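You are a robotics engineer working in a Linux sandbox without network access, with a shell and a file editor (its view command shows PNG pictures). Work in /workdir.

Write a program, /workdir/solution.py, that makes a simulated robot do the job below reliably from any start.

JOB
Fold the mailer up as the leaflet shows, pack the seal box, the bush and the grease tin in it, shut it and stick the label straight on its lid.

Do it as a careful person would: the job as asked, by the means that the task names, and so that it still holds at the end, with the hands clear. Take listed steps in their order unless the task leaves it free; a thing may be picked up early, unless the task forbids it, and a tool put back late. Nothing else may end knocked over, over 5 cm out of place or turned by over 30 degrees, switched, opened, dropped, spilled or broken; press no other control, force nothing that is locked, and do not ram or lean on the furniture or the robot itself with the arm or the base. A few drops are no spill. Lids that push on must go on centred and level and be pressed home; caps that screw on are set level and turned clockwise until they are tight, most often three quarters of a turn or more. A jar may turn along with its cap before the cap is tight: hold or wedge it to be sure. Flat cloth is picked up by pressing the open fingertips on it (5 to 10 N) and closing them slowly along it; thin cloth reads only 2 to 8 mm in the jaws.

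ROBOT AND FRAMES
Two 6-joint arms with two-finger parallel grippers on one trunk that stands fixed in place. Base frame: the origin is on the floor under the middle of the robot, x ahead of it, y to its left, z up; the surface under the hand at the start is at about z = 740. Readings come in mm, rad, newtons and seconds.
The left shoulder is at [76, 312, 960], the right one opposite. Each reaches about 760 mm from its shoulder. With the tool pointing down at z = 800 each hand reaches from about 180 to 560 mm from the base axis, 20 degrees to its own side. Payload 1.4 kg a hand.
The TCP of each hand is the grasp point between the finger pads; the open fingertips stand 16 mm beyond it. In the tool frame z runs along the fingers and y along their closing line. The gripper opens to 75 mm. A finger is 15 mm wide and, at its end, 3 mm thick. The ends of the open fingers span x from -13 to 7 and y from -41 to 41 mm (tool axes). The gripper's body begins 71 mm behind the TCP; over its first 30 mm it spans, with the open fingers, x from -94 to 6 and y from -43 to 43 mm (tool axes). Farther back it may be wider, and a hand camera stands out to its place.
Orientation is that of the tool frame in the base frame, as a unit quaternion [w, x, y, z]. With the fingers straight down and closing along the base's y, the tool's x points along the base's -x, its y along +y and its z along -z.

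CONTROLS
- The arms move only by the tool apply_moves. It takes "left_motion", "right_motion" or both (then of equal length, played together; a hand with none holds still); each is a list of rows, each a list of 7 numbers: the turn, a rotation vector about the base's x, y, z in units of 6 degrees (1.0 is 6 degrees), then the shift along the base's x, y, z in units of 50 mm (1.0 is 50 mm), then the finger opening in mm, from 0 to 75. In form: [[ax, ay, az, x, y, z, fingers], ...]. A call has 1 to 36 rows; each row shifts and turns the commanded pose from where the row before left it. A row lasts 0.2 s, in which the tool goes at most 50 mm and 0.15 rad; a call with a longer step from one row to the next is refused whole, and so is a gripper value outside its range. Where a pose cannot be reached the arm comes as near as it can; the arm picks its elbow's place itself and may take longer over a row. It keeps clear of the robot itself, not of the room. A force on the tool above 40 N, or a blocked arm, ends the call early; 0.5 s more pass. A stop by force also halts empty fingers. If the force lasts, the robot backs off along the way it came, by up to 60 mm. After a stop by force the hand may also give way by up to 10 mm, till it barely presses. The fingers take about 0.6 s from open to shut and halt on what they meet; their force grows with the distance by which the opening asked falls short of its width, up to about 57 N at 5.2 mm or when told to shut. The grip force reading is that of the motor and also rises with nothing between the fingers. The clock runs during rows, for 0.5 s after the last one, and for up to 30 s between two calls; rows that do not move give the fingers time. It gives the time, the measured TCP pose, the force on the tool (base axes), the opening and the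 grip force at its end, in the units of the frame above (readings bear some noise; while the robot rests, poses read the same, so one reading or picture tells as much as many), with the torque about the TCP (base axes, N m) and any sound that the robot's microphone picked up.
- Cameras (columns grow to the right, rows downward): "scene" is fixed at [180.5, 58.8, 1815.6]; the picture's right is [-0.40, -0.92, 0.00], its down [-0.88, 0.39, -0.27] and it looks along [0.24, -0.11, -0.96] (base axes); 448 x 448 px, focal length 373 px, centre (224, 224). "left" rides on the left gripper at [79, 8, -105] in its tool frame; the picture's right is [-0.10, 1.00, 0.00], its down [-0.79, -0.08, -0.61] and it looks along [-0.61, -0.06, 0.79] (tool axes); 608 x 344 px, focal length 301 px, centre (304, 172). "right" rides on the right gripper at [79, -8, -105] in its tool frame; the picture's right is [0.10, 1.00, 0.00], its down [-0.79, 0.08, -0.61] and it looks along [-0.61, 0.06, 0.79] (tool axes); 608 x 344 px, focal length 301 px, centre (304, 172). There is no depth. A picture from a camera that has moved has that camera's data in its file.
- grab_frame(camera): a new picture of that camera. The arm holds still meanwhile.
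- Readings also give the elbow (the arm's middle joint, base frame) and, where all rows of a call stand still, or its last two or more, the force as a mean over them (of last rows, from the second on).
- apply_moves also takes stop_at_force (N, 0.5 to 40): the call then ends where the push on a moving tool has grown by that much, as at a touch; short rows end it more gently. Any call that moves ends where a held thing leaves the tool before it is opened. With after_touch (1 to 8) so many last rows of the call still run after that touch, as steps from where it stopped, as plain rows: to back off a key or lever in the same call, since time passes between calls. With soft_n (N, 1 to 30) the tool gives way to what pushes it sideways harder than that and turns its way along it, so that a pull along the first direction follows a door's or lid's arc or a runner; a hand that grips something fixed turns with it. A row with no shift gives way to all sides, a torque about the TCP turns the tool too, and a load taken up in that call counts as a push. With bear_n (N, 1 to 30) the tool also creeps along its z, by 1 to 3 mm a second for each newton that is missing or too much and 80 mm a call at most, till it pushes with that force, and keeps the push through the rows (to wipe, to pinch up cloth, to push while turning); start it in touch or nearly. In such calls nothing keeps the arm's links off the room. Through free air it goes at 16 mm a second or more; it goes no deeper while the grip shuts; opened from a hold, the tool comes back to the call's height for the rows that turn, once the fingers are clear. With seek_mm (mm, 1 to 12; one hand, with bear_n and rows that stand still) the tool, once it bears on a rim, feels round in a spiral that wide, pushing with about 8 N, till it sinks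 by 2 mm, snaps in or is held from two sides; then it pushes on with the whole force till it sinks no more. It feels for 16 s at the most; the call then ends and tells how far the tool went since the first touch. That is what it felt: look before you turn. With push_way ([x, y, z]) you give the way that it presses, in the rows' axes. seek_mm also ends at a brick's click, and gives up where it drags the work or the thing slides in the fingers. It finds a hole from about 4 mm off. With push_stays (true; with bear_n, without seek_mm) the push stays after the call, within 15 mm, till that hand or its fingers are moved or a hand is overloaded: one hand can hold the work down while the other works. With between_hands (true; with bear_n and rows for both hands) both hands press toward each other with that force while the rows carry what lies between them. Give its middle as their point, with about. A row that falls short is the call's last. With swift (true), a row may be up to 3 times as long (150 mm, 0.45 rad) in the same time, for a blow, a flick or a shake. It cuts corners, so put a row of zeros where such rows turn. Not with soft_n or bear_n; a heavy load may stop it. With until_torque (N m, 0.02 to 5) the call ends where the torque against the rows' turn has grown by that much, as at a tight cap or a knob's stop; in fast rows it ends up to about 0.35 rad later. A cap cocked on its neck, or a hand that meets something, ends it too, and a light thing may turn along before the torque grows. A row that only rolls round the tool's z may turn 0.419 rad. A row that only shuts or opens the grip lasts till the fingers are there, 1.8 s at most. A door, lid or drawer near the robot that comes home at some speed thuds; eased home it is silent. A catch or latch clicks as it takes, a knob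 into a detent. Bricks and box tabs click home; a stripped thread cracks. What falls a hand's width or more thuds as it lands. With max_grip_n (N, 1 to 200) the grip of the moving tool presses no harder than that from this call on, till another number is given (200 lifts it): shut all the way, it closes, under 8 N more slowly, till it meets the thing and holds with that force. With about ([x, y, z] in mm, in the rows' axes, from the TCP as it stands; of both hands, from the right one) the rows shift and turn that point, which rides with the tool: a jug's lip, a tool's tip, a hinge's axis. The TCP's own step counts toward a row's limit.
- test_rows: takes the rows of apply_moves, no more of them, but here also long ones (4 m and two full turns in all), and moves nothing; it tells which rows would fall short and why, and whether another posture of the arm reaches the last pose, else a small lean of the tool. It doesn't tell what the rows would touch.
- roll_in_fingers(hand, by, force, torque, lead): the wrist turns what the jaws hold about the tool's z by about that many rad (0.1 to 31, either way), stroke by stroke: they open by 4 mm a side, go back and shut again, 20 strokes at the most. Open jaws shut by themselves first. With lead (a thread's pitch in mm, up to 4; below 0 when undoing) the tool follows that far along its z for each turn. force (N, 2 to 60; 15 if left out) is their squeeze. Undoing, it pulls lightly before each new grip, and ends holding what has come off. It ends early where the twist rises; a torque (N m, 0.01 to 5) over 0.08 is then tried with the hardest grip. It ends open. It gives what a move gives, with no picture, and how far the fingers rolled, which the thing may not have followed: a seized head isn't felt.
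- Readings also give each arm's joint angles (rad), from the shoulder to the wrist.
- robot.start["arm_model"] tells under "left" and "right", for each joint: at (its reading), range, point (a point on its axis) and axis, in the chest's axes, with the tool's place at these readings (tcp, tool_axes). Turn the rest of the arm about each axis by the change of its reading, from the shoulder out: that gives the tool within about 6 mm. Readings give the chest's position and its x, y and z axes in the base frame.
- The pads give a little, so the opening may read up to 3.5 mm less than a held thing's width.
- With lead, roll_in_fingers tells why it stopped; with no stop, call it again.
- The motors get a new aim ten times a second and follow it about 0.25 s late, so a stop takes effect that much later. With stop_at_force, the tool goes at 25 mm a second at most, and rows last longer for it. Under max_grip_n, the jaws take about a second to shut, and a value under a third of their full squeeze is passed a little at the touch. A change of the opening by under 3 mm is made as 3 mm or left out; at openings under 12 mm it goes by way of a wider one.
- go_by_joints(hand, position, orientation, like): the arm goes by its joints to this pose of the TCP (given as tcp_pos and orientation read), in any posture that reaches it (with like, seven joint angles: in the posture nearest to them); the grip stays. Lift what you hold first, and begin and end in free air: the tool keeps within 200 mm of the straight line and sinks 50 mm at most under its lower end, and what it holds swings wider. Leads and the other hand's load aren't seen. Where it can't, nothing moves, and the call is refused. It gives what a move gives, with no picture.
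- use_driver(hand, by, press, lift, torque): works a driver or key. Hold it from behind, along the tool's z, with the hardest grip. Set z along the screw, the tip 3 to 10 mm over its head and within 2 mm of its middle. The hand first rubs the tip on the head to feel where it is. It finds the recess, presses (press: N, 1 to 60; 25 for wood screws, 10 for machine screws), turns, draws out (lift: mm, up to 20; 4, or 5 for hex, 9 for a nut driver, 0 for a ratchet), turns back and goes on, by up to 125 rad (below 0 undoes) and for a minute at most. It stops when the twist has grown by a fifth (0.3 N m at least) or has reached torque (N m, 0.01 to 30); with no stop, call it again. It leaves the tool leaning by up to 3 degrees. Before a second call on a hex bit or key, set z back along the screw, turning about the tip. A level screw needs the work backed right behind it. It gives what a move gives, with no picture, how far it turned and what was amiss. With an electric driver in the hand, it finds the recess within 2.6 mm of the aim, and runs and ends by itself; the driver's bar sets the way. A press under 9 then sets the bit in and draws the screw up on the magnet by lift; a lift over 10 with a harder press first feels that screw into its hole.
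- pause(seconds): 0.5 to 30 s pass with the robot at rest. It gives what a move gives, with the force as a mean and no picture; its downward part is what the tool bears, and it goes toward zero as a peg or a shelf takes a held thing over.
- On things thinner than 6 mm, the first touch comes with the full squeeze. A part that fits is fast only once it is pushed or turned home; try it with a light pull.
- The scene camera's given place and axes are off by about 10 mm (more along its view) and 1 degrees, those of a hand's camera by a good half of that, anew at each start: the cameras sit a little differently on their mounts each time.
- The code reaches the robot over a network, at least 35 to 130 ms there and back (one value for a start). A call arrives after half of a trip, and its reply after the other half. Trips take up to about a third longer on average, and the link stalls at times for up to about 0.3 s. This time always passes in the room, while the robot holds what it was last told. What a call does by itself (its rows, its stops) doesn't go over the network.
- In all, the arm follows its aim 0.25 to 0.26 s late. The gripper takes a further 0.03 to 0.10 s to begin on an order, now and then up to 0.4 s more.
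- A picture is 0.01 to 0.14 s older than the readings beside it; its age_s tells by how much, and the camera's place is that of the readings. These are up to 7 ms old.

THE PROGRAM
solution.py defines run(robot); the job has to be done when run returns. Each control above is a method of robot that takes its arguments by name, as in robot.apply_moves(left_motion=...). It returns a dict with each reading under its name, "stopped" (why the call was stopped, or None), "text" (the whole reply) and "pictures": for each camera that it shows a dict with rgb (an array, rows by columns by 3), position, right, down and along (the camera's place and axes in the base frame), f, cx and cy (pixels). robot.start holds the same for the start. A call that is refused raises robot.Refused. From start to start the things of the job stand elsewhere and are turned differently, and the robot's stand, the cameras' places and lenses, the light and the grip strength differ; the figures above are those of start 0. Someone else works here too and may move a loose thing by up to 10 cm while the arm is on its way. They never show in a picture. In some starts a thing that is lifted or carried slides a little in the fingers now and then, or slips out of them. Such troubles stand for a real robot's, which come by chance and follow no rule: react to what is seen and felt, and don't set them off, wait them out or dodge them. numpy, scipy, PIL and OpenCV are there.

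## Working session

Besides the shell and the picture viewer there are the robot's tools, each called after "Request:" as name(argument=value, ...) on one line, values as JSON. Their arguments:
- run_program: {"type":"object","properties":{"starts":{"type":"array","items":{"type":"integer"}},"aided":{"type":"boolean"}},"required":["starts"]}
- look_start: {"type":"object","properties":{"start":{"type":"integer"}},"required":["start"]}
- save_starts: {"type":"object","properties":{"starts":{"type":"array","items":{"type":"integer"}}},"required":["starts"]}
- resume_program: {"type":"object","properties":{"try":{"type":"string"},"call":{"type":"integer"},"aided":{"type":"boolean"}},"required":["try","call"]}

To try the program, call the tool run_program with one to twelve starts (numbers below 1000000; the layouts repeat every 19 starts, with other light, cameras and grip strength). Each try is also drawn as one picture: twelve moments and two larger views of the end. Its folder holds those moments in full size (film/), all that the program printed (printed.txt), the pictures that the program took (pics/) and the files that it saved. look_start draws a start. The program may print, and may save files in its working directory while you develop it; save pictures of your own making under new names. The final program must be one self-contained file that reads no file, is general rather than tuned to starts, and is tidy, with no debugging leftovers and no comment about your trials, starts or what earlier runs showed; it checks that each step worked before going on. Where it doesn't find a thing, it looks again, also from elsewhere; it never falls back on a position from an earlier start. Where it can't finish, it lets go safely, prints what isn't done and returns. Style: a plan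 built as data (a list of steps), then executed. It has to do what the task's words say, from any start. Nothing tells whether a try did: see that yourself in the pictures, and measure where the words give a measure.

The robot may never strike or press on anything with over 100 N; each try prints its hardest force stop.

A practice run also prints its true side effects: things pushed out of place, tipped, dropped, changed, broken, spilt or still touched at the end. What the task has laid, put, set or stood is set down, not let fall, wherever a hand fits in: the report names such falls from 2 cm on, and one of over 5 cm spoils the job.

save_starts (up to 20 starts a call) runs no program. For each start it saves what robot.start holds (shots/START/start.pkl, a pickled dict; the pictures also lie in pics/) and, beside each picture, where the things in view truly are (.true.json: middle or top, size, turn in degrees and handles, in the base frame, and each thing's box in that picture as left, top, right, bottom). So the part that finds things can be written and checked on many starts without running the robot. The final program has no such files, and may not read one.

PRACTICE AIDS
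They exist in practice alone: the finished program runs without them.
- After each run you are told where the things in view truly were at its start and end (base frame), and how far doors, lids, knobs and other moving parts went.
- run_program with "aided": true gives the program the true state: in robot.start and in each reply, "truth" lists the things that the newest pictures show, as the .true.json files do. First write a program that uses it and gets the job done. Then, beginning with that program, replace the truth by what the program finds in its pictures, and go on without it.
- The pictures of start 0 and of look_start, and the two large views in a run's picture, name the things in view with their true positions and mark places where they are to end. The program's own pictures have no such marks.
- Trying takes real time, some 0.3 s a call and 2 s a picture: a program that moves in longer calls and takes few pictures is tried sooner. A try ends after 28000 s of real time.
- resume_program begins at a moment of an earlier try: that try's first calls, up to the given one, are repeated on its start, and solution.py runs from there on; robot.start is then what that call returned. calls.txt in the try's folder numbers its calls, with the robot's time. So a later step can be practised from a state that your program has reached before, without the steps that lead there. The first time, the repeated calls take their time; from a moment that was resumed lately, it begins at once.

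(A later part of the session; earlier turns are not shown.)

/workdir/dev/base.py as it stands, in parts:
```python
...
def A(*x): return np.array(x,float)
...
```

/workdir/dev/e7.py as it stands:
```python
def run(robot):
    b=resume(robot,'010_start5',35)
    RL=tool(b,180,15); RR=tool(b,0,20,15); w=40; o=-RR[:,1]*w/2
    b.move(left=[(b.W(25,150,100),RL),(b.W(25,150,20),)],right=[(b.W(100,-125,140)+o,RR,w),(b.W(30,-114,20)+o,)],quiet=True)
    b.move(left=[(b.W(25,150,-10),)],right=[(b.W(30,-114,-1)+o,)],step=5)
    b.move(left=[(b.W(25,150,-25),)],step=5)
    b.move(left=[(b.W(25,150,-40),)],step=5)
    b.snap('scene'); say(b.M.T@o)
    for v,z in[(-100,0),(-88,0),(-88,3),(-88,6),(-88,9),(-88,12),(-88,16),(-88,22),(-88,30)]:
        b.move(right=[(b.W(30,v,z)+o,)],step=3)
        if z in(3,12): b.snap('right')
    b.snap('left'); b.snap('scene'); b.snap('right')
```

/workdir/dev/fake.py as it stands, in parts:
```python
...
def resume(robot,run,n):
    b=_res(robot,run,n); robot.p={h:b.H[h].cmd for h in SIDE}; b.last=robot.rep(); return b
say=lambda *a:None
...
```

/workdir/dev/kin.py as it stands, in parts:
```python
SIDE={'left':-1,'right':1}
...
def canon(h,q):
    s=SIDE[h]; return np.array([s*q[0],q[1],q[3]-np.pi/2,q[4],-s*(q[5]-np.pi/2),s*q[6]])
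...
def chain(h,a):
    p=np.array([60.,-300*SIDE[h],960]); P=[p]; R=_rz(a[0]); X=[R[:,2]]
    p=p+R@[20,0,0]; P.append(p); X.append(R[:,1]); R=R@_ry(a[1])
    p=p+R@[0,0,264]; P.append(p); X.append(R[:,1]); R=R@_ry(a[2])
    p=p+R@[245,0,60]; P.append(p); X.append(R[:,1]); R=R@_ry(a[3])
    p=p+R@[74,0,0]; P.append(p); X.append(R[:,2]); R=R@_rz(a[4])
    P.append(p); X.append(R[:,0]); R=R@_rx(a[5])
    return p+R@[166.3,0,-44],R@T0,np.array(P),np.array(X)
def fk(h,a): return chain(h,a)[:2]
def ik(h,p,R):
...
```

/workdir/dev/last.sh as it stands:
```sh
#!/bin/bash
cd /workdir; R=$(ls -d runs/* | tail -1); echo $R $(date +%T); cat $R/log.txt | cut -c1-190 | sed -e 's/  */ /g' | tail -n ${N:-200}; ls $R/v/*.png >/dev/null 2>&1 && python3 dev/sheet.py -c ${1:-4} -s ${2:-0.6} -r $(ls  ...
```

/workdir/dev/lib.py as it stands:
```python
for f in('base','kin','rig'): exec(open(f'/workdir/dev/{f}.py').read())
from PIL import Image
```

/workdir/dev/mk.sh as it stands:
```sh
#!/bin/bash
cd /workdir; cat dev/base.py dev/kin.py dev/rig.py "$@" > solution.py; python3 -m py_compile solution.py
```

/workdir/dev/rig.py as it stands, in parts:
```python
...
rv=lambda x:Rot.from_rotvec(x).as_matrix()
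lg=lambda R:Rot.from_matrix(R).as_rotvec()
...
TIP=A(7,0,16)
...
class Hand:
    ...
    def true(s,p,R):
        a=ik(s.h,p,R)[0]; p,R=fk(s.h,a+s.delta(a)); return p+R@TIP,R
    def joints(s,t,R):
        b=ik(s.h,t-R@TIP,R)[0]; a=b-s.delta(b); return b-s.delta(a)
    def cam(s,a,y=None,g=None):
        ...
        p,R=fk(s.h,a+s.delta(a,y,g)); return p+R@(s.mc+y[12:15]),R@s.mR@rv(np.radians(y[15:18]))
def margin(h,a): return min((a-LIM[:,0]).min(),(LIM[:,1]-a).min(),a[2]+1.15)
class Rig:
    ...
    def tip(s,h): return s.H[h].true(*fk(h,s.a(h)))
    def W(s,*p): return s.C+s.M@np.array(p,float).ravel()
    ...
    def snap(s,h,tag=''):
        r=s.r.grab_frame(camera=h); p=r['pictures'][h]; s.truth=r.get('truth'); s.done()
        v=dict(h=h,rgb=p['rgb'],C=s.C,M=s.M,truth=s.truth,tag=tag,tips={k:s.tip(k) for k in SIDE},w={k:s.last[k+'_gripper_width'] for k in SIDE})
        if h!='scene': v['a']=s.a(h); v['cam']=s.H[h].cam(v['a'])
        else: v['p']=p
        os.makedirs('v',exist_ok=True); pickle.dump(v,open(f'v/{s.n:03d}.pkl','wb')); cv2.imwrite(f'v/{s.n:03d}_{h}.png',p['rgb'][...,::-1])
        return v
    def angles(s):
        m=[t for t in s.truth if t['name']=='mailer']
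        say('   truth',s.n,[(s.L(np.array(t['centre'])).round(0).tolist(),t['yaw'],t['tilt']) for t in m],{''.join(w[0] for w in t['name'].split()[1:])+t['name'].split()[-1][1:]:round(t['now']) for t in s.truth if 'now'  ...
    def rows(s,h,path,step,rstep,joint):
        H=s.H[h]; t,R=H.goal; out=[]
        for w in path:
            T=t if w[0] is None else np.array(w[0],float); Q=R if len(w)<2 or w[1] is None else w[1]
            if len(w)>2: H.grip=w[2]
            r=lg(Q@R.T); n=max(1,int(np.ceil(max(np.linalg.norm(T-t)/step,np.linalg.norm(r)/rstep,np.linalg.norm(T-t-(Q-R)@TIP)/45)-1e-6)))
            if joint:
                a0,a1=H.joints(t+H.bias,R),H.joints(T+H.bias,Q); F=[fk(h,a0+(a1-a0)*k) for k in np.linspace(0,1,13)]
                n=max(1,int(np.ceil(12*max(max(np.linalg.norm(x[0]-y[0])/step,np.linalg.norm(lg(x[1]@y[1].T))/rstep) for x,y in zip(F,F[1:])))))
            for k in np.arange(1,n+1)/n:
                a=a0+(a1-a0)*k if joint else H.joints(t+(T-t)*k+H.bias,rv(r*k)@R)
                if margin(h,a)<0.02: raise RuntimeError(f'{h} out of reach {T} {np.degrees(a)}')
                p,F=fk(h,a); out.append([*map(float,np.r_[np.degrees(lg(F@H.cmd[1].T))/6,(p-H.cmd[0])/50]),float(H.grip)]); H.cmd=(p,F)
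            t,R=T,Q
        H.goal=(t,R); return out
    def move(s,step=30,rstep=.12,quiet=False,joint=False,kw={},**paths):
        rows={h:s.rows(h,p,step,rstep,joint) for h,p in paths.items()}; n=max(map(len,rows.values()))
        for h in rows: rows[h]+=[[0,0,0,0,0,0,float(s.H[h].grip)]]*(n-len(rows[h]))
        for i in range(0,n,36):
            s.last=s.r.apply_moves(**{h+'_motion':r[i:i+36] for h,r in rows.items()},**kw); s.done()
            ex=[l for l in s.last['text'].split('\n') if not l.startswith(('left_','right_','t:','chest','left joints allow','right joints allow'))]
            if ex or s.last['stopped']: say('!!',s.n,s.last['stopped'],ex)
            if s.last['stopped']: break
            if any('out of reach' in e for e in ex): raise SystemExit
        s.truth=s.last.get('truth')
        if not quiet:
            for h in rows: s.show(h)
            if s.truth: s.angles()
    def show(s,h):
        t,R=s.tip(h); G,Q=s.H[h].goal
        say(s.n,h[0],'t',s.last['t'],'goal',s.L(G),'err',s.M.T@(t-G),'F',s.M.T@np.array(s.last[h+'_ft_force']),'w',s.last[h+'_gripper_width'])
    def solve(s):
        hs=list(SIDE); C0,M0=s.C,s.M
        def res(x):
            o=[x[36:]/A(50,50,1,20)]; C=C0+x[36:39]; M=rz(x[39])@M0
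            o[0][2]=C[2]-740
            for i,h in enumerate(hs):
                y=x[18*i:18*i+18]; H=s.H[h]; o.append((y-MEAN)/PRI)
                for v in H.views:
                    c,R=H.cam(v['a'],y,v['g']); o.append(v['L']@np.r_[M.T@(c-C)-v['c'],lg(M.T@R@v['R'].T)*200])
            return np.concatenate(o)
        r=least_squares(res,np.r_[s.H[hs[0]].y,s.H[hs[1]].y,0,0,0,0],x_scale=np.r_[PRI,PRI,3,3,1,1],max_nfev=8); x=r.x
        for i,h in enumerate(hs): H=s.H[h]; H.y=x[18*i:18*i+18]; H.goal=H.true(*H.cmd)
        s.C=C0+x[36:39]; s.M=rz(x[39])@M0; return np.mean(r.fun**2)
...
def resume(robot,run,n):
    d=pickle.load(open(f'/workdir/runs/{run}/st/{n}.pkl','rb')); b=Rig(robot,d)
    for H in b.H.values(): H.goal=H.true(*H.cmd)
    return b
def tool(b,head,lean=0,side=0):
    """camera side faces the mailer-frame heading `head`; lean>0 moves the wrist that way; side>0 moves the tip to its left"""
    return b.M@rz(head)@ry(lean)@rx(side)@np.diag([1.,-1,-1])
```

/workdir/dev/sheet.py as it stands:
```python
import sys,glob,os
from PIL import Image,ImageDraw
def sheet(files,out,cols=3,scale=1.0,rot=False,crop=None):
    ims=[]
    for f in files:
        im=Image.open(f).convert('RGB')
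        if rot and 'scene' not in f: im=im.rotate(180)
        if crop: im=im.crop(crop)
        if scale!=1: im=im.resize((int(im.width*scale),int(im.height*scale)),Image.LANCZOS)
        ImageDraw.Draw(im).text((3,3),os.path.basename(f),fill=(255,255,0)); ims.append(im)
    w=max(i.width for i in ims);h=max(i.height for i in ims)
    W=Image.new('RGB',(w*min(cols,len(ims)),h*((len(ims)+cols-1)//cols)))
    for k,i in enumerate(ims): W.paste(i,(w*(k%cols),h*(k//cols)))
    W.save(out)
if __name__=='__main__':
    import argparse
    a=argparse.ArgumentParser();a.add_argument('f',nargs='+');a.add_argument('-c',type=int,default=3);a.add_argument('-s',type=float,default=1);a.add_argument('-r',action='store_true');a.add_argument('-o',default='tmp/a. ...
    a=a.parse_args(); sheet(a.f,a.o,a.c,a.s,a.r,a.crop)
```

Request:
resume_program(try="010_start5", call=35, aided=true)

```text
start 5: the program crashed; ended at 55 s after 0 calls; force stops 0; side effects: none; picture: runs/013_start5/film.png
truly, at the start (base frame, mm): mailer middle [440.0, -51.0, 741.0], turned -91.0 degrees; seal box middle [476.0, 268.0, 748.0], turned -32.0 degrees; mailer inside top [444.0, -51.0, 743.0], turned -91.0 degrees; bush middle [608.0, 206.0, 749.0], turned 171.0 degrees; grease tin middle [608.0, 294.0, 749.0], turned -75.0 degrees; label middle [626.0, -426.0, 815.0], turned -94.0 degrees; mailer front wall middle [357.0, -50.0, 741.0], turned to 0.0 degrees (shut 90.0, open 0.0); mailer right front ear middle [357.0, -161.0, 741.0], turned to -0.0 degrees (shut 90.0, open 0.0); mailer left front ear middle [359.0, 61.0, 741.0], turned to -0.0 degrees (shut 90.0, open 0.0); mailer right outer wall middle [439.0, -171.0, 741.0], turned to -0.0 degrees (shut 90.0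, open 0.0); mailer right wall top middle [438.0, -204.0, 741.0], turned to 0.0 degrees (shut 90.0, open 0.0); mailer left outer wall middle [441.0, 70.0, 741.0], turned to -0.0 degrees (shut 90.0, open 0.0); mailer right inner wall middle [438.0, -236.0, 741.0], turned to 0.0 degrees (shut 90.0, open 0.0); mailer left wall top middle [442.0, 103.0, 741.0], turned to 0.0 degrees (shut 90.0, open 0.0); mailer back wall middle [524.0, -51.0, 741.0], turned to -0.0 degrees (shut 90.0, open 0.0); mailer right back ear middle [521.0, -163.0, 741.0], turned to 0.0 degrees (shut 90.0, open 0.0)
truly, at the end (base frame, mm): mailer middle [440.0, -51.0, 741.0], turned -91.0 degrees; seal box middle [476.0, 268.0, 748.0], turned -32.0 degrees; mailer inside top [444.0, -51.0, 743.0], turned -91.0 degrees; bush middle [608.0, 206.0, 749.0], turned 171.0 degrees; grease tin middle [608.0, 294.0, 749.0], turned -75.0 degrees; label middle [626.0, -426.0, 815.0], turned -94.0 degrees; mailer right inner wall middle [438.0, -236.0, 741.0], turned to 0.0 degrees (shut 90.0, open 0.0); mailer right wall top middle [438.0, -204.0, 741.0], turned to 0.0 degrees (shut 90.0, open 0.0); mailer right front ear middle [357.0, -161.0, 741.0], turned to -0.0 degrees (shut 90.0, open 0.0); mailer right outer wall middle [439.0, -171.0, 741.0], turned to -0.0 degrees (shut 90.0, open 0.0); mailer left inner wall middle [442.0, 135.0, 741.0], turned to 0.0 degrees (shut 90.0, open 0.0); mailer right back ear middle [521.0, -163.0, 741.0], turned to 0.0 degrees (shut 90.0, open 0.0); mailer left wall top middle [442.0, 103.0, 741.0], turned to 0.0 degrees (shut 90.0, open 0.0); mailer left front ear middle [359.0, 61.0, 741.0], turned to -0.0 degrees (shut 90.0, open 0.0); mailer front wall middle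 [357.0, -50.0, 741.0], turned to 0.0 degrees (shut 90.0, open 0.0); mailer left outer wall middle [441.0, 70.0, 741.0], turned to -0.0 degrees (shut 90.0, open 0.0)
truly, parts that move: mailer front wall turns from 90 (shut) to 0 (open) degrees: 0 at the start, 0 to 0 on the way, 0 at the end; mailer right front ear turns from 90 (shut) to 0 (open) degrees: -0 at the start, -0 to -0 on the way, -0 at the end; mailer left front ear turns from 90 (shut) to 0 (open) degrees: -0 at the start, -0 to -0 on the way, -0 at the end; mailer right outer wall turns from 90 (shut) to 0 (open) degrees: -0 at the start, -0 to -0 on the way, -0 at the end; mailer right wall top turns from 90 (shut) to 0 (open) degrees: 0 at the start, 0 to 0 on the way, 0 at the end; mailer left outer wall turns from 90 (shut) to 0 (open) degrees: -0 at the start, -0 to -0 on the way, -0 at the end; mailer right inner wall turns from 90 (shut) to 0 (open) degrees: 0 at the start, 0 to 0 on the way, 0 at the end; mailer left wall top turns from 90 (shut) to 0 (open) degrees: 0 at the start, 0 to 0 on the way, 0 at the end
Traceback (most recent call last):
  File "solution.py", line 252, in run
    b.move(left=[(b.W(25,150,100),RL),(b.W(25,150,20),)],right=[(b.W(100,-125,140)+o,RR,w),(b.W(30,-114,20)+o,)],quiet=True)
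    ~~~~~~^^^^^^^^^^^^^^^^^^^^^^^^^^^^^^^^^^^^^^^^^^^^^^^^^^^^^^^^^^^^^^^^^^^^^^^^^^^^^^^^^^^^^^^^^^^^^^^^^^^^^^^^^^^^^^^^^^
  File "solution.py", line 188, in move
    rows={h:s.rows(h,p,step,rstep,joint) for h,p in paths.items()}; n=max(map(len,rows.values()))
            ~~~~~~^^^^^^^^^^^^^^^^^^^^^^
  File "solution.py", line 183, in rows
    if margin(h,a)<0.02: raise RuntimeError(f'{h} out of reach {T} {np.degrees(a)}')
                         ^^^^^^^^^^^^^^^^^^^^^^^^^^^^^^^^^^^^^^^^^^^^^^^^^^^^^^^^^^^
RuntimeError: left out of reach [584.5 -78.4 839.4] [-29.8  71.5 -75.9  84.9 -10.   33. ]
```

```bash
cd /workdir; dev/last.sh 2 0.8 6 | tail -60
```

```text
runs/013_start5 19:07:27
```

```bash
cd /workdir; sed -i 's/RL=tool(b,180,15)/RL=tool(b,200,25,-20)/' dev/e7.py; dev/mk.sh dev/e7.py; python3 dev/fake.py 5
```

```text
Traceback (most recent call last):
  File "/workdir/dev/fake.py", line 30, in <module>
    run(Fake(int(sys.argv[1]))); print('dry ok')
    ~~~^^^^^^^^^^^^^^^^^^^^^^^^
  File "<string>", line 252, in run
  File "<string>", line 188, in move
  File "<string>", line 183, in rows
RuntimeError: left out of reach [584.5 -78.4 839.4] [-37.8  75.8 -76.   58.4   4.   21.8]
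```

```bash
cd /workdir; cat > dev/e7.py <<'E'
def run(robot):
    b=resume(robot,'010_start5',35)
    RH=tool(b,-20,20,10); RL=tool(b,180,20,-15); w=40; o=RL[:,1]*w/2; u=-28
    b.move(right=[(b.W(u,150,100),RH),(b.W(u,150,20),)],left=[(b.W(-100,-125,140)+o,RL,w),(b.W(u,-114,20)+o,)],quiet=True)
    b.move(right=[(b.W(u,150,-10),)],left=[(b.W(u,-114,-1)+o,)],step=5)
    b.move(right=[(b.W(u,150,-25),)],step=5)
    b.move(right=[(b.W(u,150,-40),)],step=5)
    b.snap('scene'); say(b.M.T@o)
    for v,z in[(-100,0),(-88,0),(-88,3),(-88,6),(-88,9),(-88,12),(-88,16),(-88,22),(-88,30)]:
        b.move(left=[(b.W(u,v,z)+o,)],step=3)
        if z in(3,12): b.snap('left')
    b.snap('left'); b.snap('scene'); b.snap('right')
E
dev/mk.sh dev/e7.py; python3 dev/fake.py 5
```

```text
Traceback (most recent call last):
  File "/workdir/dev/fake.py", line 30, in <module>
    run(Fake(int(sys.argv[1]))); print('dry ok')
    ~~~^^^^^^^^^^^^^^^^^^^^^^^^
  File "<string>", line 252, in run
  File "<string>", line 188, in move
  File "<string>", line 183, in rows
RuntimeError: right out of reach [585.2 -25.4 839.4] [ 27.4  68.7 -65.7  64.5   6.9 -34.4]
```

```bash
cd /workdir; sed -i 's/a\[2\]+1.15/a[2]+1.25/' dev/rig.py; sed -i 's/RH=tool(b,-20,20,10)/RH=tool(b,-30,25,20)/' dev/e7.py; dev/mk.sh dev/e7.py; python3 dev/fake.py 5
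```

```text
dry ok
```

Request:
resume_program(try="010_start5", call=35, aided=true)

```text
start 5: the program ran to its end; ended at 74 s after 19 calls; force stops 0; side effects: pk mailer lid is still touched; picture: runs/014_start5/film.png
truly, at the start (base frame, mm): mailer middle [440.0, -51.0, 741.0], turned -91.0 degrees; seal box middle [476.0, 268.0, 748.0], turned -32.0 degrees; mailer inside top [444.0, -51.0, 743.0], turned -91.0 degrees; bush middle [608.0, 206.0, 749.0], turned 171.0 degrees; grease tin middle [608.0, 294.0, 749.0], turned -75.0 degrees; label middle [626.0, -426.0, 815.0], turned -94.0 degrees; mailer front wall middle [357.0, -50.0, 741.0], turned to 0.0 degrees (shut 90.0, open 0.0); mailer right front ear middle [357.0, -161.0, 741.0], turned to -0.0 degrees (shut 90.0, open 0.0); mailer left front ear middle [359.0, 61.0, 741.0], turned to -0.0 degrees (shut 90.0, open 0.0); mailer right outer wall middle [439.0, -171.0, 741.0], turned to -0.0 degrees (shut 90.0, open 0.0); mailer right wall top middle [438.0, -204.0, 741.0], turned to 0.0 degrees (shut 90.0, open 0.0); mailer left outer wall middle [441.0, 70.0, 741.0], turned to -0.0 degrees (shut 90.0, open 0.0); mailer right inner wall middle [438.0, -236.0, 741.0], turned to 0.0 degrees (shut 90.0, open 0.0); mailer left wall top middle [442.0, 103.0, 741.0], turned to 0.0 degrees (shut 90.0, open 0.0); mailer back wall middle [524.0, -51.0, 741.0], turned to -0.0 degrees (shut 90.0, open 0.0); mailer right back ear middle [521.0, -163.0, 741.0], turned to 0.0 degrees (shut 90.0, open 0.0)
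truly, at the end (base frame, mm): mailer middle [456.0, -44.0, 742.0], turned -90.0 degrees; seal box middle [476.0, 268.0, 748.0], turned -32.0 degrees; mailer inside top [460.0, -44.0, 743.0], turned -90.0 degrees; bush middle [608.0, 206.0, 749.0], turned 171.0 degrees; grease tin middle [608.0, 294.0, 749.0], turned -75.0 degrees; label middle [626.0, -426.0, 815.0], turned -94.0 degrees; mailer lid middle [622.0, -44.0, 741.0], turned to 0.0 degrees (shut 90.0, open 0.0); mailer front wall middle [373.0, -44.0, 742.0], turned to -0.0 degrees (shut 90.0, open 0.0); mailer left lid wing middle [622.0, 57.0, 742.0], turned to 0.0 degrees (shut 90.0, open 0.0); mailer back wall middle [540.0, -44.0, 741.0], turned to -0.0 degrees (shut 90.0, open 0.0); mailer tuck flap middle [700.0, -44.0, 742.0], turned to 0.0 degrees (shut 90.0, open 0.0); mailer left back ear middle [538.0, 67.0, 742.0], turned to 0.0 degrees (shut 90.0, open 0.0); mailer right lid wing middle [622.0, -145.0, 742.0], turned to 0.0 degrees (shut 90.0, open 0.0); mailer left outer wall middle [456.0, 76.0, 742.0], turned to 0.0 degrees (shut 90.0, open 0.0); mailer right front ear middle [374.0, -156.0, 742.0], turned to 0.0 degrees (shut 90.0, open 0.0); mailer right back ear middle [539.0, -155.0, 742.0], turned to 0.0 degrees (shut 90.0, open 0.0)
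truly, parts that move: mailer front wall turns from 90 (shut) to 0 (open) degrees: 0 at the start, 0 to 0 on the way, -0 at the end; mailer right front ear turns from 90 (shut) to 0 (open) degrees: -0 at the start, -0 to -0 on the way, 0 at the end; mailer left front ear turns from 90 (shut) to 0 (open) degrees: -0 at the start, -0 to -0 on the way, 0 at the end; mailer right outer wall turns from 90 (shut) to 0 (open) degrees: -0 at the start, -0 to -0 on the way, 0 at the end; mailer right wall top turns from 90 (shut) to 0 (open) degrees: 0 at the start, 0 to 0 on the way, 0 at the end; mailer left outer wall turns from 90 (shut) to 0 (open) degrees: -0 at the start, -0 to -0 on the way, 0 at the end; mailer right inner wall turns from 90 (shut) to 0 (open) degrees: 0 at the start, 0 to 0 on the way, 0 at the end; mailer left wall top turns from 90 (shut) to 0 (open) degrees: 0 at the start, 0 to 0 on the way, -0 at the end
```

```bash
cd /workdir; dev/last.sh 2 0.8 6 | tail -60
```

```text
runs/014_start5 19:09:05
37 r t 61.3 goal [-28. 150. -10.] err [-1.7 2.9 13.7] F [-0.5 1.1 2.9] w 0.0
37 l t 61.3 goal [-29.8 -94.7 3.9] err [2.6 0.6 6.7] F [0.1 0.1 1. ] w 40.2
 truth 37 [([-1.0, 7.0, 3.0], -90.0, 0)] {}
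38 r t 62.5 goal [-28. 150. -25.] err [-5.5 9.4 27.2] F [ 0.6 -2.7 4.9] w 0.0
 truth 38 [([-4.0, 13.0, 3.0], -90.0, 0)] {}
39 r t 63.8 goal [-28. 150. -40.] err [-9.7 17.6 41.5] F [ 2. -4.6 8. ] w 0.0
 truth 39 [([-8.0, 21.0, 3.0], -90.0, 0)] {}
[-1.8 19.3 4.9]
41 l t 65.5 goal [-29.8 -80.7 4.9] err [ -0.1 -11.5 2.5] F [-0.6 -3.5 3.1] w 40.2
 truth 41 [([-8.0, 21.0, 3.0], -90.0, 0)] {}
42 l t 67.0 goal [-29.8 -68.7 4.9] err [ -0.7 -19.1 1.6] F [-1.2 -4.6 4.6] w 40.2
 truth 42 [([-8.0, 21.0, 3.0], -90.0, 0)] {}
43 l t 67.8 goal [-29.8 -68.7 7.9] err [-1.7 -9.1 2.1] F [-0.5 -2.3 -0.2] w 40.2
 truth 43 [([-8.0, 21.0, 3.0], -90.0, 0)] {}
45 l t 68.8 goal [-29.8 -68.7 10.9] err [-1.5 -9.3 -1. ] F [ 0.1 -1.8 0.8] w 40.2
 truth 45 [([-8.0, 21.0, 3.0], -90.0, 0)] {}
46 l t 69.6 goal [-29.8 -68.7 13.9] err [-1.7 -9. -3.6] F [-1.2 -1.1 -0.3] w 40.2
 truth 46 [([-8.0, 21.0, 3.0], -90.0, 0)] {}
47 l t 70.4 goal [-29.8 -68.7 16.9] err [ 0.4 -6.6 -4.4] F [ 1.7 0.7 -0.6] w 40.2
 truth 47 [([-8.0, 21.0, 3.0], -90.0, 0)] {}
49 l t 71.6 goal [-29.8 -68.7 20.9] err [ 0.5 -4.4 -5.4] F [ 0.6 -0.3 -1.2] w 40.2
 truth 49 [([-8.0, 21.0, 3.0], -90.0, 0)] {}
50 l t 72.6 goal [-29.8 -68.7 26.9] err [-0.2 -3.3 -5.2] F [ 0.8 0.3 -0.7] w 40.2
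 truth 50 [([-8.0, 21.0, 3.0], -90.0, 0)] {}
51 l t 73.8 goal [-29.8 -68.7 34.9] err [ 0.3 -4.1 -5.4] F [ 1.8 2. -1.3] w 40.2
 truth 51 [([-8.0, 21.0, 3.0], -90.0, 0)] {}
```

```bash
cd /workdir; cat > dev/stiff.py <<'E'
exec(open('/workdir/dev/lib.py').read())
import glob
def jac(h,a):
    p,R,P,X=chain(h,a); return np.c_[np.cross(X,(p-P)/1000),X]
T=[];D=[]
for run in sys.argv[1:]:
  for f in sorted(glob.glob(f'runs/{run}/st/*.pkl'),key=lambda f:int(f.split('/')[-1][:-4])):
    d=pickle.load(open(f,'rb')); r=d.get('rd')
    if not r: continue
    for h in SIDE:
        a=ik(h,np.array(r[h+'_tcp_pos']),fk(h,canon(h,r[h+'_joint angles']))[1])[0]; c=ik(h,*d['H'][h]['cmd'])[0]
        t=jac(h,a)@np.r_[r[h+'_ft_force'],r[h+'_torque']]; 
        if not any(np.allclose(c-a,x,atol=1e-4) for x in D): T.append(t); D.append(c-a); print(f[-7:-4],h[0],np.degrees(c-a).round(2).tolist(),t.round(2).tolist())
T=np.array(T);D=np.array(D)
for j in range(6):
    k=np.polyfit(D[:,j],-T[:,j],1); print(j,k.round(2).tolist(),np.std(-T[:,j]-np.polyval(k,D[:,j])).round(3))
E
python3 dev/stiff.py 014_start5
```

```text
/36 l [0.06, 0.45, -0.79, 0.22, 0.27, -0.3] [0.11, -0.22, -0.23, -0.1, 0.05, 0.01]
/36 r [-0.01, 0.26, 0.25, -0.36, -0.19, -0.41] [0.36, -0.2, -0.4, -0.32, 0.12, 0.01]
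/37 l [0.1, 0.98, 0.06, -0.39, 0.14, -0.14] [-0.02, -0.38, -0.26, -0.06, -0.02, 0.01]
/37 r [0.07, 1.27, 0.51, -1.02, -0.12, -0.35] [-0.09, -1.82, -1.24, -0.45, -0.09, -0.03]
/38 l [0.1, 1.0, 0.07, -0.41, 0.14, -0.14] [0.22, -0.12, 0.03, 0.06, 0.13, 0.04]
/38 r [-0.0, 2.43, 0.68, -0.56, 0.21, -0.29] [0.45, -2.29, -0.83, 0.12, 0.01, 0.02]
/39 r [-0.11, 3.38, 1.28, -0.14, 0.84, -0.17] [0.29, -3.74, -1.3, 0.2, -0.18, 0.0]
/41 l [0.66, 1.05, -0.59, -1.65, 1.07, 0.61] [-0.97, -0.66, 0.4, 0.5, -0.38, -0.15]
/41 r [-0.11, 3.39, 1.28, -0.16, 0.84, -0.17] [0.85, -2.93, -1.15, 0.02, -0.0, -0.0]
/42 l [0.84, 1.17, -0.54, -3.13, 2.21, 0.95] [-1.08, -1.01, 0.56, 0.75, -0.44, -0.23]
/42 r [-0.11, 3.4, 1.28, -0.17, 0.84, -0.17] [0.83, -2.91, -1.19, -0.02, 0.03, -0.01]
/43 l [0.21, 0.82, -0.2, -2.04, 1.21, 0.44] [-0.59, 0.46, 0.82, 0.46, -0.25, -0.12]
/43 r [-0.11, 3.46, 1.14, -0.03, 0.84, -0.17] [-0.39, -3.42, -1.43, -0.04, -0.32, -0.02]
/45 l [0.27, 0.38, -0.33, -1.48, 1.17, 0.39] [-0.63, -0.1, 0.26, 0.23, -0.27, -0.07]
/45 r [-0.11, 3.43, 1.2, -0.06, 0.83, -0.17] [-0.63, -2.85, -1.2, -0.06, -0.35, -0.07]
/46 l [0.22, -0.02, -0.39, -1.03, 1.14, 0.45] [0.03, 0.43, 0.72, 0.39, 0.02, -0.06]
/47 l [0.22, -0.4, -0.09, -0.48, 1.03, 0.34] [-0.29, -0.04, -0.5, -0.32, -0.18, -0.01]
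/49 l [0.15, -0.58, -0.25, 0.25, 0.77, 0.04] [-0.31, 0.44, 0.19, 0.0, -0.15, -0.01]
/50 l [0.07, -0.46, -0.51, 0.61, 0.59, 0.0] [-0.18, 0.11, -0.17, -0.18, -0.09, 0.03]
/51 l [0.21, -0.55, -0.34, 0.35, 0.51, 0.04] [0.06, 0.12, -0.65, -0.49, -0.01, 0.1]
0 [86.49, -0.1] 0.363
1 [53.0, -0.09] 0.452
2 [48.14, 0.22] 0.396
3 [14.9, 0.12] 0.212
4 [12.72, -0.04] 0.115
5 [8.83, 0.02] 0.047
```

```bash
cd /workdir; python3 - <<'E'
s=open('dev/rig.py').read()
old=s[s.index("    def rows(s,h,path"):s.index("    def move(s,step")]
new='''    def rows(s,h,path,step,rstep,joint):
        H=s.H[h]; t,R=H.goal; out=[]; w0=getattr(H,'w',np.zeros(6))
        for w in path:
            w=tuple(w)+(None,)*4
            T=t if w[0] is None else np.array(w[0],float); Q=R if w[1] is None else w[1]
            if w[2] is not None: H.grip=w[2]
            w1=w0 if w[3] is None else np.r_[w[3],np.zeros(6)][:6]
            r=lg(Q@R.T); n=max(1,int(np.ceil(max(np.linalg.norm(T-t)/step,np.linalg.norm(r)/rstep,np.linalg.norm(T-t-(Q-R)@TIP)/45,np.linalg.norm(w1[:3]-w0[:3])/3)-1e-6)))
            if joint:
                a0,a1=H.joints(t+H.bias,R),H.joints(T+H.bias,Q); F=[fk(h,a0+(a1-a0)*k) for k in np.linspace(0,1,13)]
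                n=max(1,int(np.ceil(12*max(max(np.linalg.norm(x[0]-y[0])/step,np.linalg.norm(lg(x[1]@y[1].T))/rstep) for x,y in zip(F,F[1:])))))
            for k in np.arange(1,n+1)/n:
                a=a0+(a1-a0)*k if joint else H.joints(t+(T-t)*k+H.bias,rv(r*k)@R)
                a=a+COMP*(jac(h,a)@(w0+(w1-w0)*k))
                if margin(h,a)<0.02: raise RuntimeError(f'{h} out of reach {T} {np.degrees(a)}')
                p,F=fk(h,a); out.append([*map(float,np.r_[np.degrees(lg(F@H.cmd[1].T))/6,(p-H.cmd[0])/50]),float(H.grip)]); H.cmd=(p,F)
            t,R,w0=T,Q,w1
        H.goal=(t,R); H.w=w0; return out
'''
s=s.replace(old,new)
s=s.replace("def margin(h,a)","""COMP=1/A(80,60,60,12,12,10)
def jac(h,a):
    p,R,P,X=chain(h,a); return np.c_[np.cross(X,(p+R@TIP-P)/1000),X]
def wrench(F,at=(0,0,0)): return np.r_[F,np.cross(np.array(at)/1000,F)]
def margin(h,a)""")
s=s.replace("joint=False,kw={},**paths):","joint=False,kw={},still=0,**paths):").replace("n=max(map(len,rows.values()))\n","n=max(map(len,rows.values()))+still\n")
s=s.replace("'err',s.M.T@(t-G),","'err',s.M.T@(t-G),'rot',s.M.T@np.degrees(lg(R@Q.T)),")
s=s.replace("    for H in b.H.values(): H.goal=H.true(*H.cmd)\n    return b","    return b")
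s=s.replace("H.y=x[18*i:18*i+18]; H.goal=H.true(*H.cmd)","H.y=x[18*i:18*i+18]; H.goal=H.true(*H.cmd); H.w=np.zeros(6)")
open('dev/rig.py','w').write(s)
s=open('dev/stiff.py').read()
s=s.replace("def jac(h,a):","def jac(h,a):").replace("; print(f[-7:-4],h[0],np.degrees(c-a).round(2).tolist(),t.round(2).tolist())","")
open('dev/stiff.py','w').write(s)
E
cat > dev/e7.py <<'E'
def run(robot):
    b=resume(robot,'010_start5',35)
    for H in b.H.values(): H.goal=H.true(*H.cmd)
    RR=tool(b,0,10,3); u=35
    b.move(right=[(b.W(100,-80,100),RR,75),(b.W(u,-79,20),)],quiet=True)
    b.move(right=[(b.W(u,-79,2.5),),(None,None,None,A(0,0,-8))],step=5,still=3)
    b.snap('right')
    b.move(right=[(None,None,0)],still=5,kw=dict(max_grip_n=5))
    b.snap('right')
    w=b.last['right_gripper_width']; t,R=b.tip('right'); f=t-R[:,1]*w/2; f[2]=b.H['right'].goal[0][2]+2
    for s in(-2,-7,-12,-20,-30):
        R=tool(b,0,10,s); b.move(right=[(f+R[:,1]*w/2,R,0,wrench(A(0,0,-8),-R[:,1]*w/2))],rstep=.04,still=3)
        if s in(-7,-30): b.snap('right')
    b.move(right=[(None,None,75)],still=5); b.snap('right'); b.angles(); b.snap('scene')
E
dev/mk.sh dev/e7.py; python3 dev/fake.py 5
```

```text
dry ok
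```

Request:
resume_program(try="010_start5", call=35, aided=true)

```text
start 5: the program ran to its end; ended at 81 s after 15 calls; force stops 0; side effects: pk mailer is still touched; pk mailer front is still touched; picture: runs/015_start5/film.png
truly, at the start (base frame, mm): mailer middle [440.0, -51.0, 741.0], turned -91.0 degrees; seal box middle [476.0, 268.0, 748.0], turned -32.0 degrees; mailer inside top [444.0, -51.0, 743.0], turned -91.0 degrees; bush middle [608.0, 206.0, 749.0], turned 171.0 degrees; grease tin middle [608.0, 294.0, 749.0], turned -75.0 degrees; label middle [626.0, -426.0, 815.0], turned -94.0 degrees; mailer front wall middle [357.0, -50.0, 741.0], turned to 0.0 degrees (shut 90.0, open 0.0); mailer right front ear middle [357.0, -161.0, 741.0], turned to -0.0 degrees (shut 90.0, open 0.0); mailer left front ear middle [359.0, 61.0, 741.0], turned to -0.0 degrees (shut 90.0, open 0.0); mailer right outer wall middle [439.0, -171.0, 741.0], turned to -0.0 degrees (shut 90.0, open 0.0); mailer right wall top middle [438.0, -204.0, 741.0], turned to 0.0 degrees (shut 90.0, open 0.0); mailer left outer wall middle [441.0, 70.0, 741.0], turned to -0.0 degrees (shut 90.0, open 0.0); mailer right inner wall middle [438.0, -236.0, 741.0], turned to 0.0 degrees (shut 90.0, open 0.0); mailer left wall top middle [442.0, 103.0, 741.0], turned to 0.0 degrees (shut 90.0, open 0.0); mailer back wall middle [524.0, -51.0, 741.0], turned to -0.0 degrees (shut 90.0, open 0.0); mailer right back ear middle [521.0, -163.0, 741.0], turned to 0.0 degrees (shut 90.0, open 0.0)
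truly, at the end (base frame, mm): mailer middle [426.0, -52.0, 742.0], turned -91.0 degrees; mailer inside top [430.0, -52.0, 743.0], turned -91.0 degrees; grease tin middle [608.0, 294.0, 749.0], turned -75.0 degrees; label middle [626.0, -426.0, 815.0], turned -94.0 degrees; mailer front wall middle [343.0, -50.0, 742.0], turned to 0.1 degrees (shut 90.0, open 0.0); mailer right front ear middle [341.0, -161.0, 742.0], turned to 0.0 degrees (shut 90.0, open 0.0); mailer right outer wall middle [423.0, -173.0, 742.0], turned to 0.0 degrees (shut 90.0, open 0.0); mailer right wall top middle [422.0, -205.0, 742.0], turned to -0.0 degrees (shut 90.0, open 0.0); mailer left front ear middle [347.0, 61.0, 742.0], turned to 0.0 degrees (shut 90.0, open 0.0); mailer back wall middle [510.0, -54.0, 742.0], turned to -0.0 degrees (shut 90.0, open 0.0); mailer right inner wall middle [422.0, -238.0, 742.0], turned to -0.0 degrees (shut 90.0, open 0.0); mailer left outer wall middle [429.0, 68.0, 742.0], turned to 0.1 degrees (shut 90.0, open 0.0); mailer right back ear middle [506.0, -165.0, 742.0], turned to 0.0 degrees (shut 90.0, open 0.0); mailer left wall top middle [430.0, 101.0, 742.0], turned to 0.0 degrees (shut 90.0, open 0.0); mailer left back ear middle [511.0, 57.0, 742.0], turned to 0.0 degrees (shut 90.0, open 0.0); mailer left inner wall middle [431.0, 133.0, 742.0], turned to 0.0 degrees (shut 90.0, open 0.0)
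truly, parts that move: mailer front wall turns from 90 (shut) to 0 (open) degrees: 0 at the start, 0 to 3.2 on the way, 0.1 at the end; mailer right front ear turns from 90 (shut) to 0 (open) degrees: -0 at the start, -0 to -0 on the way, 0 at the end; mailer left front ear turns from 90 (shut) to 0 (open) degrees: -0 at the start, -0 to -0 on the way, 0 at the end; mailer right outer wall turns from 90 (shut) to 0 (open) degrees: -0 at the start, -0 to -0 on the way, 0 at the end; mailer right wall top turns from 90 (shut) to 0 (open) degrees: 0 at the start, 0 to 0 on the way, -0 at the end; mailer left outer wall turns from 90 (shut) to 0 (open) degrees: -0 at the start, -0 to 0.1 on the way, 0.1 at the end; mailer right inner wall turns from 90 (shut) to 0 (open) degrees: 0 at the start, 0 to 0 on the way, -0 at the end; mailer left wall top turns from 90 (shut) to 0 (open) degrees: 0 at the start, 0 to 0 on the way, 0 at the end
```

```bash
cd /workdir; dev/last.sh 2 0.8 6 | tail -60
```

```text
runs/015_start5 19:11:27
37 r t 61.5 goal [ 35. -79. 2.5] err [ 0. -0.7 -1.2] rot [-0.5 0.1 -0. ] F [-1. 2.4 10. ] w 74.9
 truth 37 [([-1.0, 5.0, 2.0], -91.0, 0)] {}
39 r t 68.2 goal [ 35. -79. 2.5] err [ 0.3 -2.1 -1.4] rot [-0.7 0. -0. ] F [-1. -0.2 7.1] w 67.1
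 truth 39 [([-1.0, 4.0, 2.0], -91.0, 0)] {}
41 r t 70.2 goal [ 35.8 -81.1 5.7] err [ 0.3 -1.1 -2.3] rot [ 0.2 -0.4 -0.5] F [-0.4 -0.7 7.5] w 63.6
 truth 41 [([-1.0, 4.0, 2.0], -91.0, 0)] {'fwall': 3}
42 r t 72.1 goal [ 36.3 -80.8 8.5] err [ 0.9 3.6 -4. ] rot [ 0.8 -0.2 0.2] F [ 0.6 -1.9 8.2] w 44.5
 truth 42 [([-1.0, 2.0, 2.0], -91.0, 0)] {'fwall': 1}
44 r t 74.1 goal [ 36.8 -80.4 11.4] err [-0.1 7.5 -6.9] rot [ 1.9 -0.2 0.3] F [-0.2 0.3 5.8] w 15.2
 truth 44 [([-0.0, -5.0, 3.0], -91.0, 0)] {'fwall': 1}
45 r t 76.1 goal [ 37.6 -79.1 15.8] err [ -0.2 5.9 -12.5] rot [1.8 0.2 0.6] F [-0.7 1. 4.6] w 0.0
 truth 45 [([-0.0, -10.0, 3.0], -92.0, 0)] {}
46 r t 78.3 goal [ 38.5 -76.6 21. ] err [ -0.3 3.6 -17.5] rot [1.2 0.3 0.8] F [0.1 0. 3.7] w 0.0
 truth 46 [([1.0, -10.0, 3.0], -91.0, 0)] {}
48 r t 80.7 goal [ 38.5 -76.6 21. ] err [ 2.7 -21.8 2.1] rot [-5.1 -1.2 -1. ] F [-0.9 -0.6 9.2] w 74.5
 truth 48 [([1.0, -9.0, 3.0], -91.0, 0)] {}
 truth 49 [([1.0, -9.0, 3.0], -91.0, 0)] {}
```

View /workdir/tmp/a.png

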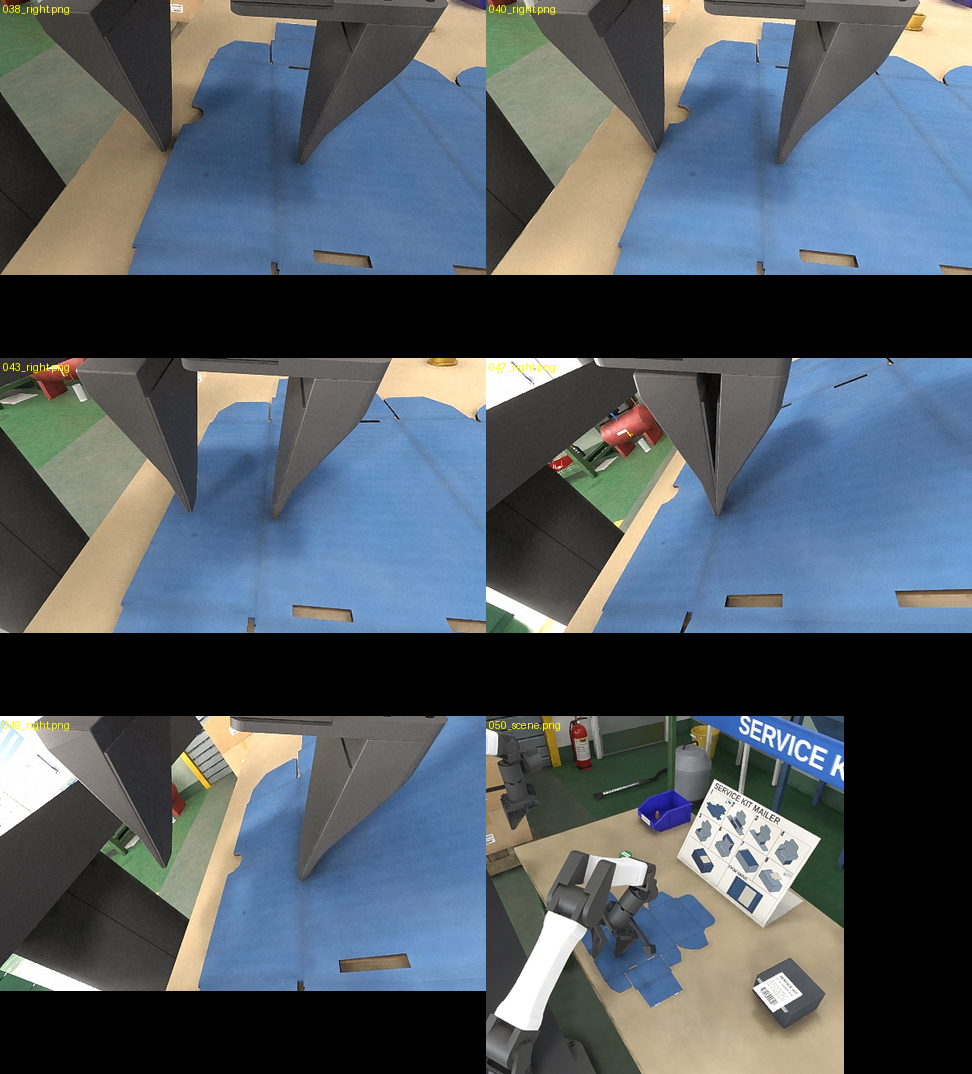

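```bash
cd /workdir; cat > dev/e7.py <<'E'
def run(robot):
    b=resume(robot,'010_start5',35)
    for H in b.H.values(): H.goal=H.true(*H.cmd)
    RR=tool(b,0,3,3); u=35
    b.move(right=[(b.W(100,-80,100),RR,75),(b.W(u,-77.5,20),)],quiet=True)
    b.move(right=[(b.W(u,-77.5,2.5),),(None,None,None,A(0,0,-13))],step=5,still=3)
    b.move(right=[(None,None,0)],still=2,kw=dict(max_grip_n=3))
    b.snap('right')
    w=b.last['right_gripper_width']; t,R=b.tip('right'); f=t-R[:,1]*w/2; f[2]=b.H['right'].goal[0][2]+1
    for s in(-3,-8,-14,-20,-30,-40):
        R=tool(b,0,3,s); b.move(right=[(f+R[:,1]*w/2,R,0,wrench(A(0,0,-13),-R[:,1]*w/2))],rstep=.06)
        say(b.last['right_grasp_force'],b.M.T@np.array(b.last['right_torque'])*1000)
        if s in(-8,-20,-40): b.snap('right')
    b.move(right=[(None,None,75)],still=2); b.snap('right'); b.angles(); b.snap('scene')
E
dev/mk.sh dev/e7.py; python3 dev/fake.py 5
```

```text
dry ok
```

Request:
resume_program(try="010_start5", call=35, aided=true)

```text
start 5: the program crashed; ended at 75 s after 11 calls; force stops 0; side effects: pk mailer is still touched; picture: runs/016_start5/film.png
truly, at the start (base frame, mm): mailer middle [440.0, -51.0, 741.0], turned -91.0 degrees; seal box middle [476.0, 268.0, 748.0], turned -32.0 degrees; mailer inside top [444.0, -51.0, 743.0], turned -91.0 degrees; bush middle [608.0, 206.0, 749.0], turned 171.0 degrees; grease tin middle [608.0, 294.0, 749.0], turned -75.0 degrees; label middle [626.0, -426.0, 815.0], turned -94.0 degrees; mailer front wall middle [357.0, -50.0, 741.0], turned to 0.0 degrees (shut 90.0, open 0.0); mailer right front ear middle [357.0, -161.0, 741.0], turned to -0.0 degrees (shut 90.0, open 0.0); mailer left front ear middle [359.0, 61.0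, 741.0], turned to -0.0 degrees (shut 90.0, open 0.0); mailer right outer wall middle [439.0, -171.0, 741.0], turned to -0.0 degrees (shut 90.0, open 0.0); mailer right wall top middle [438.0, -204.0, 741.0], turned to 0.0 degrees (shut 90.0, open 0.0); mailer left outer wall middle [441.0, 70.0, 741.0], turned to -0.0 degrees (shut 90.0, open 0.0); mailer right inner wall middle [438.0, -236.0, 741.0], turned to 0.0 degrees (shut 90.0, open 0.0); mailer left wall top middle [442.0, 103.0, 741.0], turned to 0.0 degrees (shut 90.0, open 0.0); mailer back wall middle [524.0, -51.0, 741.0], turned to -0.0 degrees (shut 90.0, open 0.0); mailer right back ear middle [521.0, -163.0, 741.0], turned to 0.0 degrees (shut 90.0, open 0.0)
truly, at the end (base frame, mm): mailer middle [430.0, -51.0, 742.0], turned -91.0 degrees; mailer inside top [434.0, -51.0, 743.0], turned -91.0 degrees; grease tin middle [608.0, 294.0, 749.0], turned -75.0 degrees; label middle [626.0, -426.0, 815.0], turned -94.0 degrees; mailer front wall middle [347.0, -49.0, 742.0], turned to 0.1 degrees (shut 90.0, open 0.0); mailer right front ear middle [346.0, -160.0, 742.0], turned to 0.0 degrees (shut 90.0, open 0.0); mailer right outer wall middle [428.0, -171.0, 742.0], turned to 0.0 degrees (shut 90.0, open 0.0); mailer right wall top middle [427.0, -204.0, 742.0], turned to 0.0 degrees (shut 90.0, open 0.0); mailer back wall middle [514.0, -53.0, 742.0], turned to -0.0 degrees (shut 90.0, open 0.0); mailer left front ear middle [350.0, 62.0, 742.0], turned to 0.0 degrees (shut 90.0, open 0.0); mailer right back ear middle [510.0, -164.0, 742.0], turned to 0.0 degrees (shut 90.0, open 0.0); mailer left outer wall middle [433.0, 70.0, 742.0], turned to 0.0 degrees (shut 90.0, open 0.0); mailer right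 inner wall middle [426.0, -236.0, 742.0], turned to 0.0 degrees (shut 90.0, open 0.0); mailer left wall top middle [433.0, 103.0, 742.0], turned to 0.0 degrees (shut 90.0, open 0.0); mailer left back ear middle [515.0, 59.0, 742.0], turned to 0.0 degrees (shut 90.0, open 0.0); mailer lid middle [596.0, -54.0, 742.0], turned to 0.0 degrees (shut 90.0, open 0.0)
truly, parts that move: mailer front wall turns from 90 (shut) to 0 (open) degrees: 0 at the start, 0 to 10.1 on the way, 0.1 at the end; mailer right front ear turns from 90 (shut) to 0 (open) degrees: -0 at the start, -0 to -0 on the way, 0 at the end; mailer left front ear turns from 90 (shut) to 0 (open) degrees: -0 at the start, -0 to -0 on the way, 0 at the end; mailer right outer wall turns from 90 (shut) to 0 (open) degrees: -0 at the start, -0 to -0 on the way, 0 at the end; mailer right wall top turns from 90 (shut) to 0 (open) degrees: 0 at the start, 0 to 0 on the way, 0 at the end; mailer left outer wall turns from 90 (shut) to 0 (open) degrees: -0 at the start, -0 to -0 on the way, 0 at the end; mailer right inner wall turns from 90 (shut) to 0 (open) degrees: 0 at the start, 0 to 0 on the way, 0 at the end; mailer left wall top turns from 90 (shut) to 0 (open) degrees: 0 at the start, 0 to 0 on the way, 0 at the end
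Traceback (most recent call last):
  File "solution.py", line 265, in run
    R=tool(b,0,3,s); b.move(right=[(f+R[:,1]*w/2,R,0,wrench(A(0,0,-13),-R[:,1]*w/2))],rstep=.06)
                     ~~~~~~^^^^^^^^^^^^^^^^^^^^^^^^^^^^^^^^^^^^^^^^^^^^^^^^^^^^^^^^^^^^^^^^^^^^^
  File "solution.py", line 195, in move
    rows={h:s.rows(h,p,step,rstep,joint) for h,p in paths.items()}; n=max(map(len,rows.values()))+still
            ~~~~~~^^^^^^^^^^^^^^^^^^^^^^
  File "solution.py", line 190, in rows
    if margin(h,a)<0.02: raise RuntimeError(f'{h} out of reach {T} {np.degrees(a)}')
                         ^^^^^^^^^^^^^^^^^^^^^^^^^^^^^^^^^^^^^^^^^^^^^^^^^^^^^^^^^^^
RuntimeError: right out of reach [359.9 -86.4 763.5] [ 30.8  86.2 -59.2  93.9  23.6 -67.8]
```

```bash
cd /workdir; dev/last.sh 3 0.6 6 | tail -60
```

```text
runs/016_start5 21:01:33
37 r t 61.9 goal [ 35. -77.5 2.5] err [-0.4 -1.1 -2. ] rot [-0.7 0.2 0. ] F [-3.1 3.5 16. ] w 74.5
 truth 37 [([-1.0, 5.0, 2.0], -91.0, 0)] {}
38 r t 67.9 goal [ 35. -77.5 2.5] err [-0.2 -4.5 -2.1] rot [-0.6 -0.7 0.3] F [-1.7 -1.9 15.9] w 64.0
 truth 38 [([-1.0, 4.0, 2.0], -91.0, 0)] {}
40 r t 69.0 goal [ 34.8 -81.9 5.2] err [ 0.6 -0.2 -2. ] rot [ 0.6 -0.7 0.1] F [-2.3 0.1 13.7] w 64.0
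 truth 40 [([-1.0, 4.0, 2.0], -91.0, 0)] {'fwall': 5}
5.5 [ 580.9 -72.8 -100. ]
41 r t 70.2 goal [ 35. -81.7 7.9] err [ 0.8 -0.3 -2.4] rot [ 1. -1.2 0.1] F [-1.5 -2.7 13.6] w 63.6
 truth 41 [([-1.0, 4.0, 2.0], -91.0, 0)] {'fwall': 10}
4.1 [681.1 -81.6 -60. ]
43 r t 71.8 goal [ 35.1 -81. 11.2] err [ 0.6 3.3 -3.6] rot [ 1. -0.4 0.3] F [ 0.8 0.4 11.2] w 52.3
 truth 43 [([-1.0, 3.0, 3.0], -91.0, 0)] {}
0.0 [460.8 -64.3 50. ]
44 r t 73.3 goal [ 35.3 -80.1 14.4] err [-0.5 10.9 -8.4] rot [2.3 0.2 0.8] F [-2.5 3.2 13. ] w 28.1
 truth 44 [([-2.0, 0.0, 3.0], -91.0, 0)] {}
0.2 [ 181.6 -127.8 -20. ]
46 r t 74.7 goal [ 35.6 -77.7 19.5] err [ -2. 11.8 -16.3] rot [3. 0.6 1.5] F [0.2 5.3 9.5] w 0.8
 truth 46 [([-0.0, -5.0, 3.0], -91.0, 0)] {}
0.1 [ 21.4 -109.7 0. ]
```

```bash
cd /workdir; cat > dev/e7.py <<'E'
def pinch(b,h,edge,head,sgn,lean,N,G,tilts):
    # sgn=+1: the outer finger lies to the right of the heading
    R=tool(b,head,lean,2*sgn); out=R[:,1]*sgn; c=b.W(*edge,1.3)+out*(3-37.5); c[2]=b.W(0,0,2)[2]
    b.move(**{h:[(c+A(0,0,60),R,75,np.zeros(3)),(c+A(0,0,15),)]},quiet=True,kw=dict(max_grip_n=G))
    b.move(**{h:[(c,),(None,None,None,wrench(A(0,0,-N),-out*18))]},step=5,still=1,quiet=True)
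    b.move(**{h:[(None,None,0)]})
    w=b.last[h+'_gripper_width']; t,R=b.tip(h); f=t-R[:,1]*sgn*w/2; f[2]=c[2]+1
    for s in tilts:
        R=tool(b,head,lean,-s*sgn); o=R[:,1]*sgn*w/2; b.move(**{h:[(f+o,R,0,wrench(A(0,0,-N),-o))]},rstep=.08)
    b.snap(h)
    t=b.H[h].goal[0]
    b.move(**{h:[(None,None,None,np.zeros(3)),(t+A(0,0,3),None,75),(t+A(0,0,3)+o*.5,),(t+A(0,0,70)+o*.5,)]},step=15); b.snap(h); b.angles()
def run(robot):
    b=resume(robot,'010_start5',35)
    for H in b.H.values(): H.goal=H.true(*H.cmd)
    b.move(right=[(b.W(100,-80,100),tool(b,-90,10))],quiet=True); 
    pinch(b,'right',(136.6,-78),-90,-1,5,20,6,(8,16,25,35,45))
    pinch(b,'right',(35,-112.5),0,1,10,25,12,(6,12,17,22))
E
dev/mk.sh dev/e7.py; python3 dev/fake.py 5
```

```text
dry ok
```

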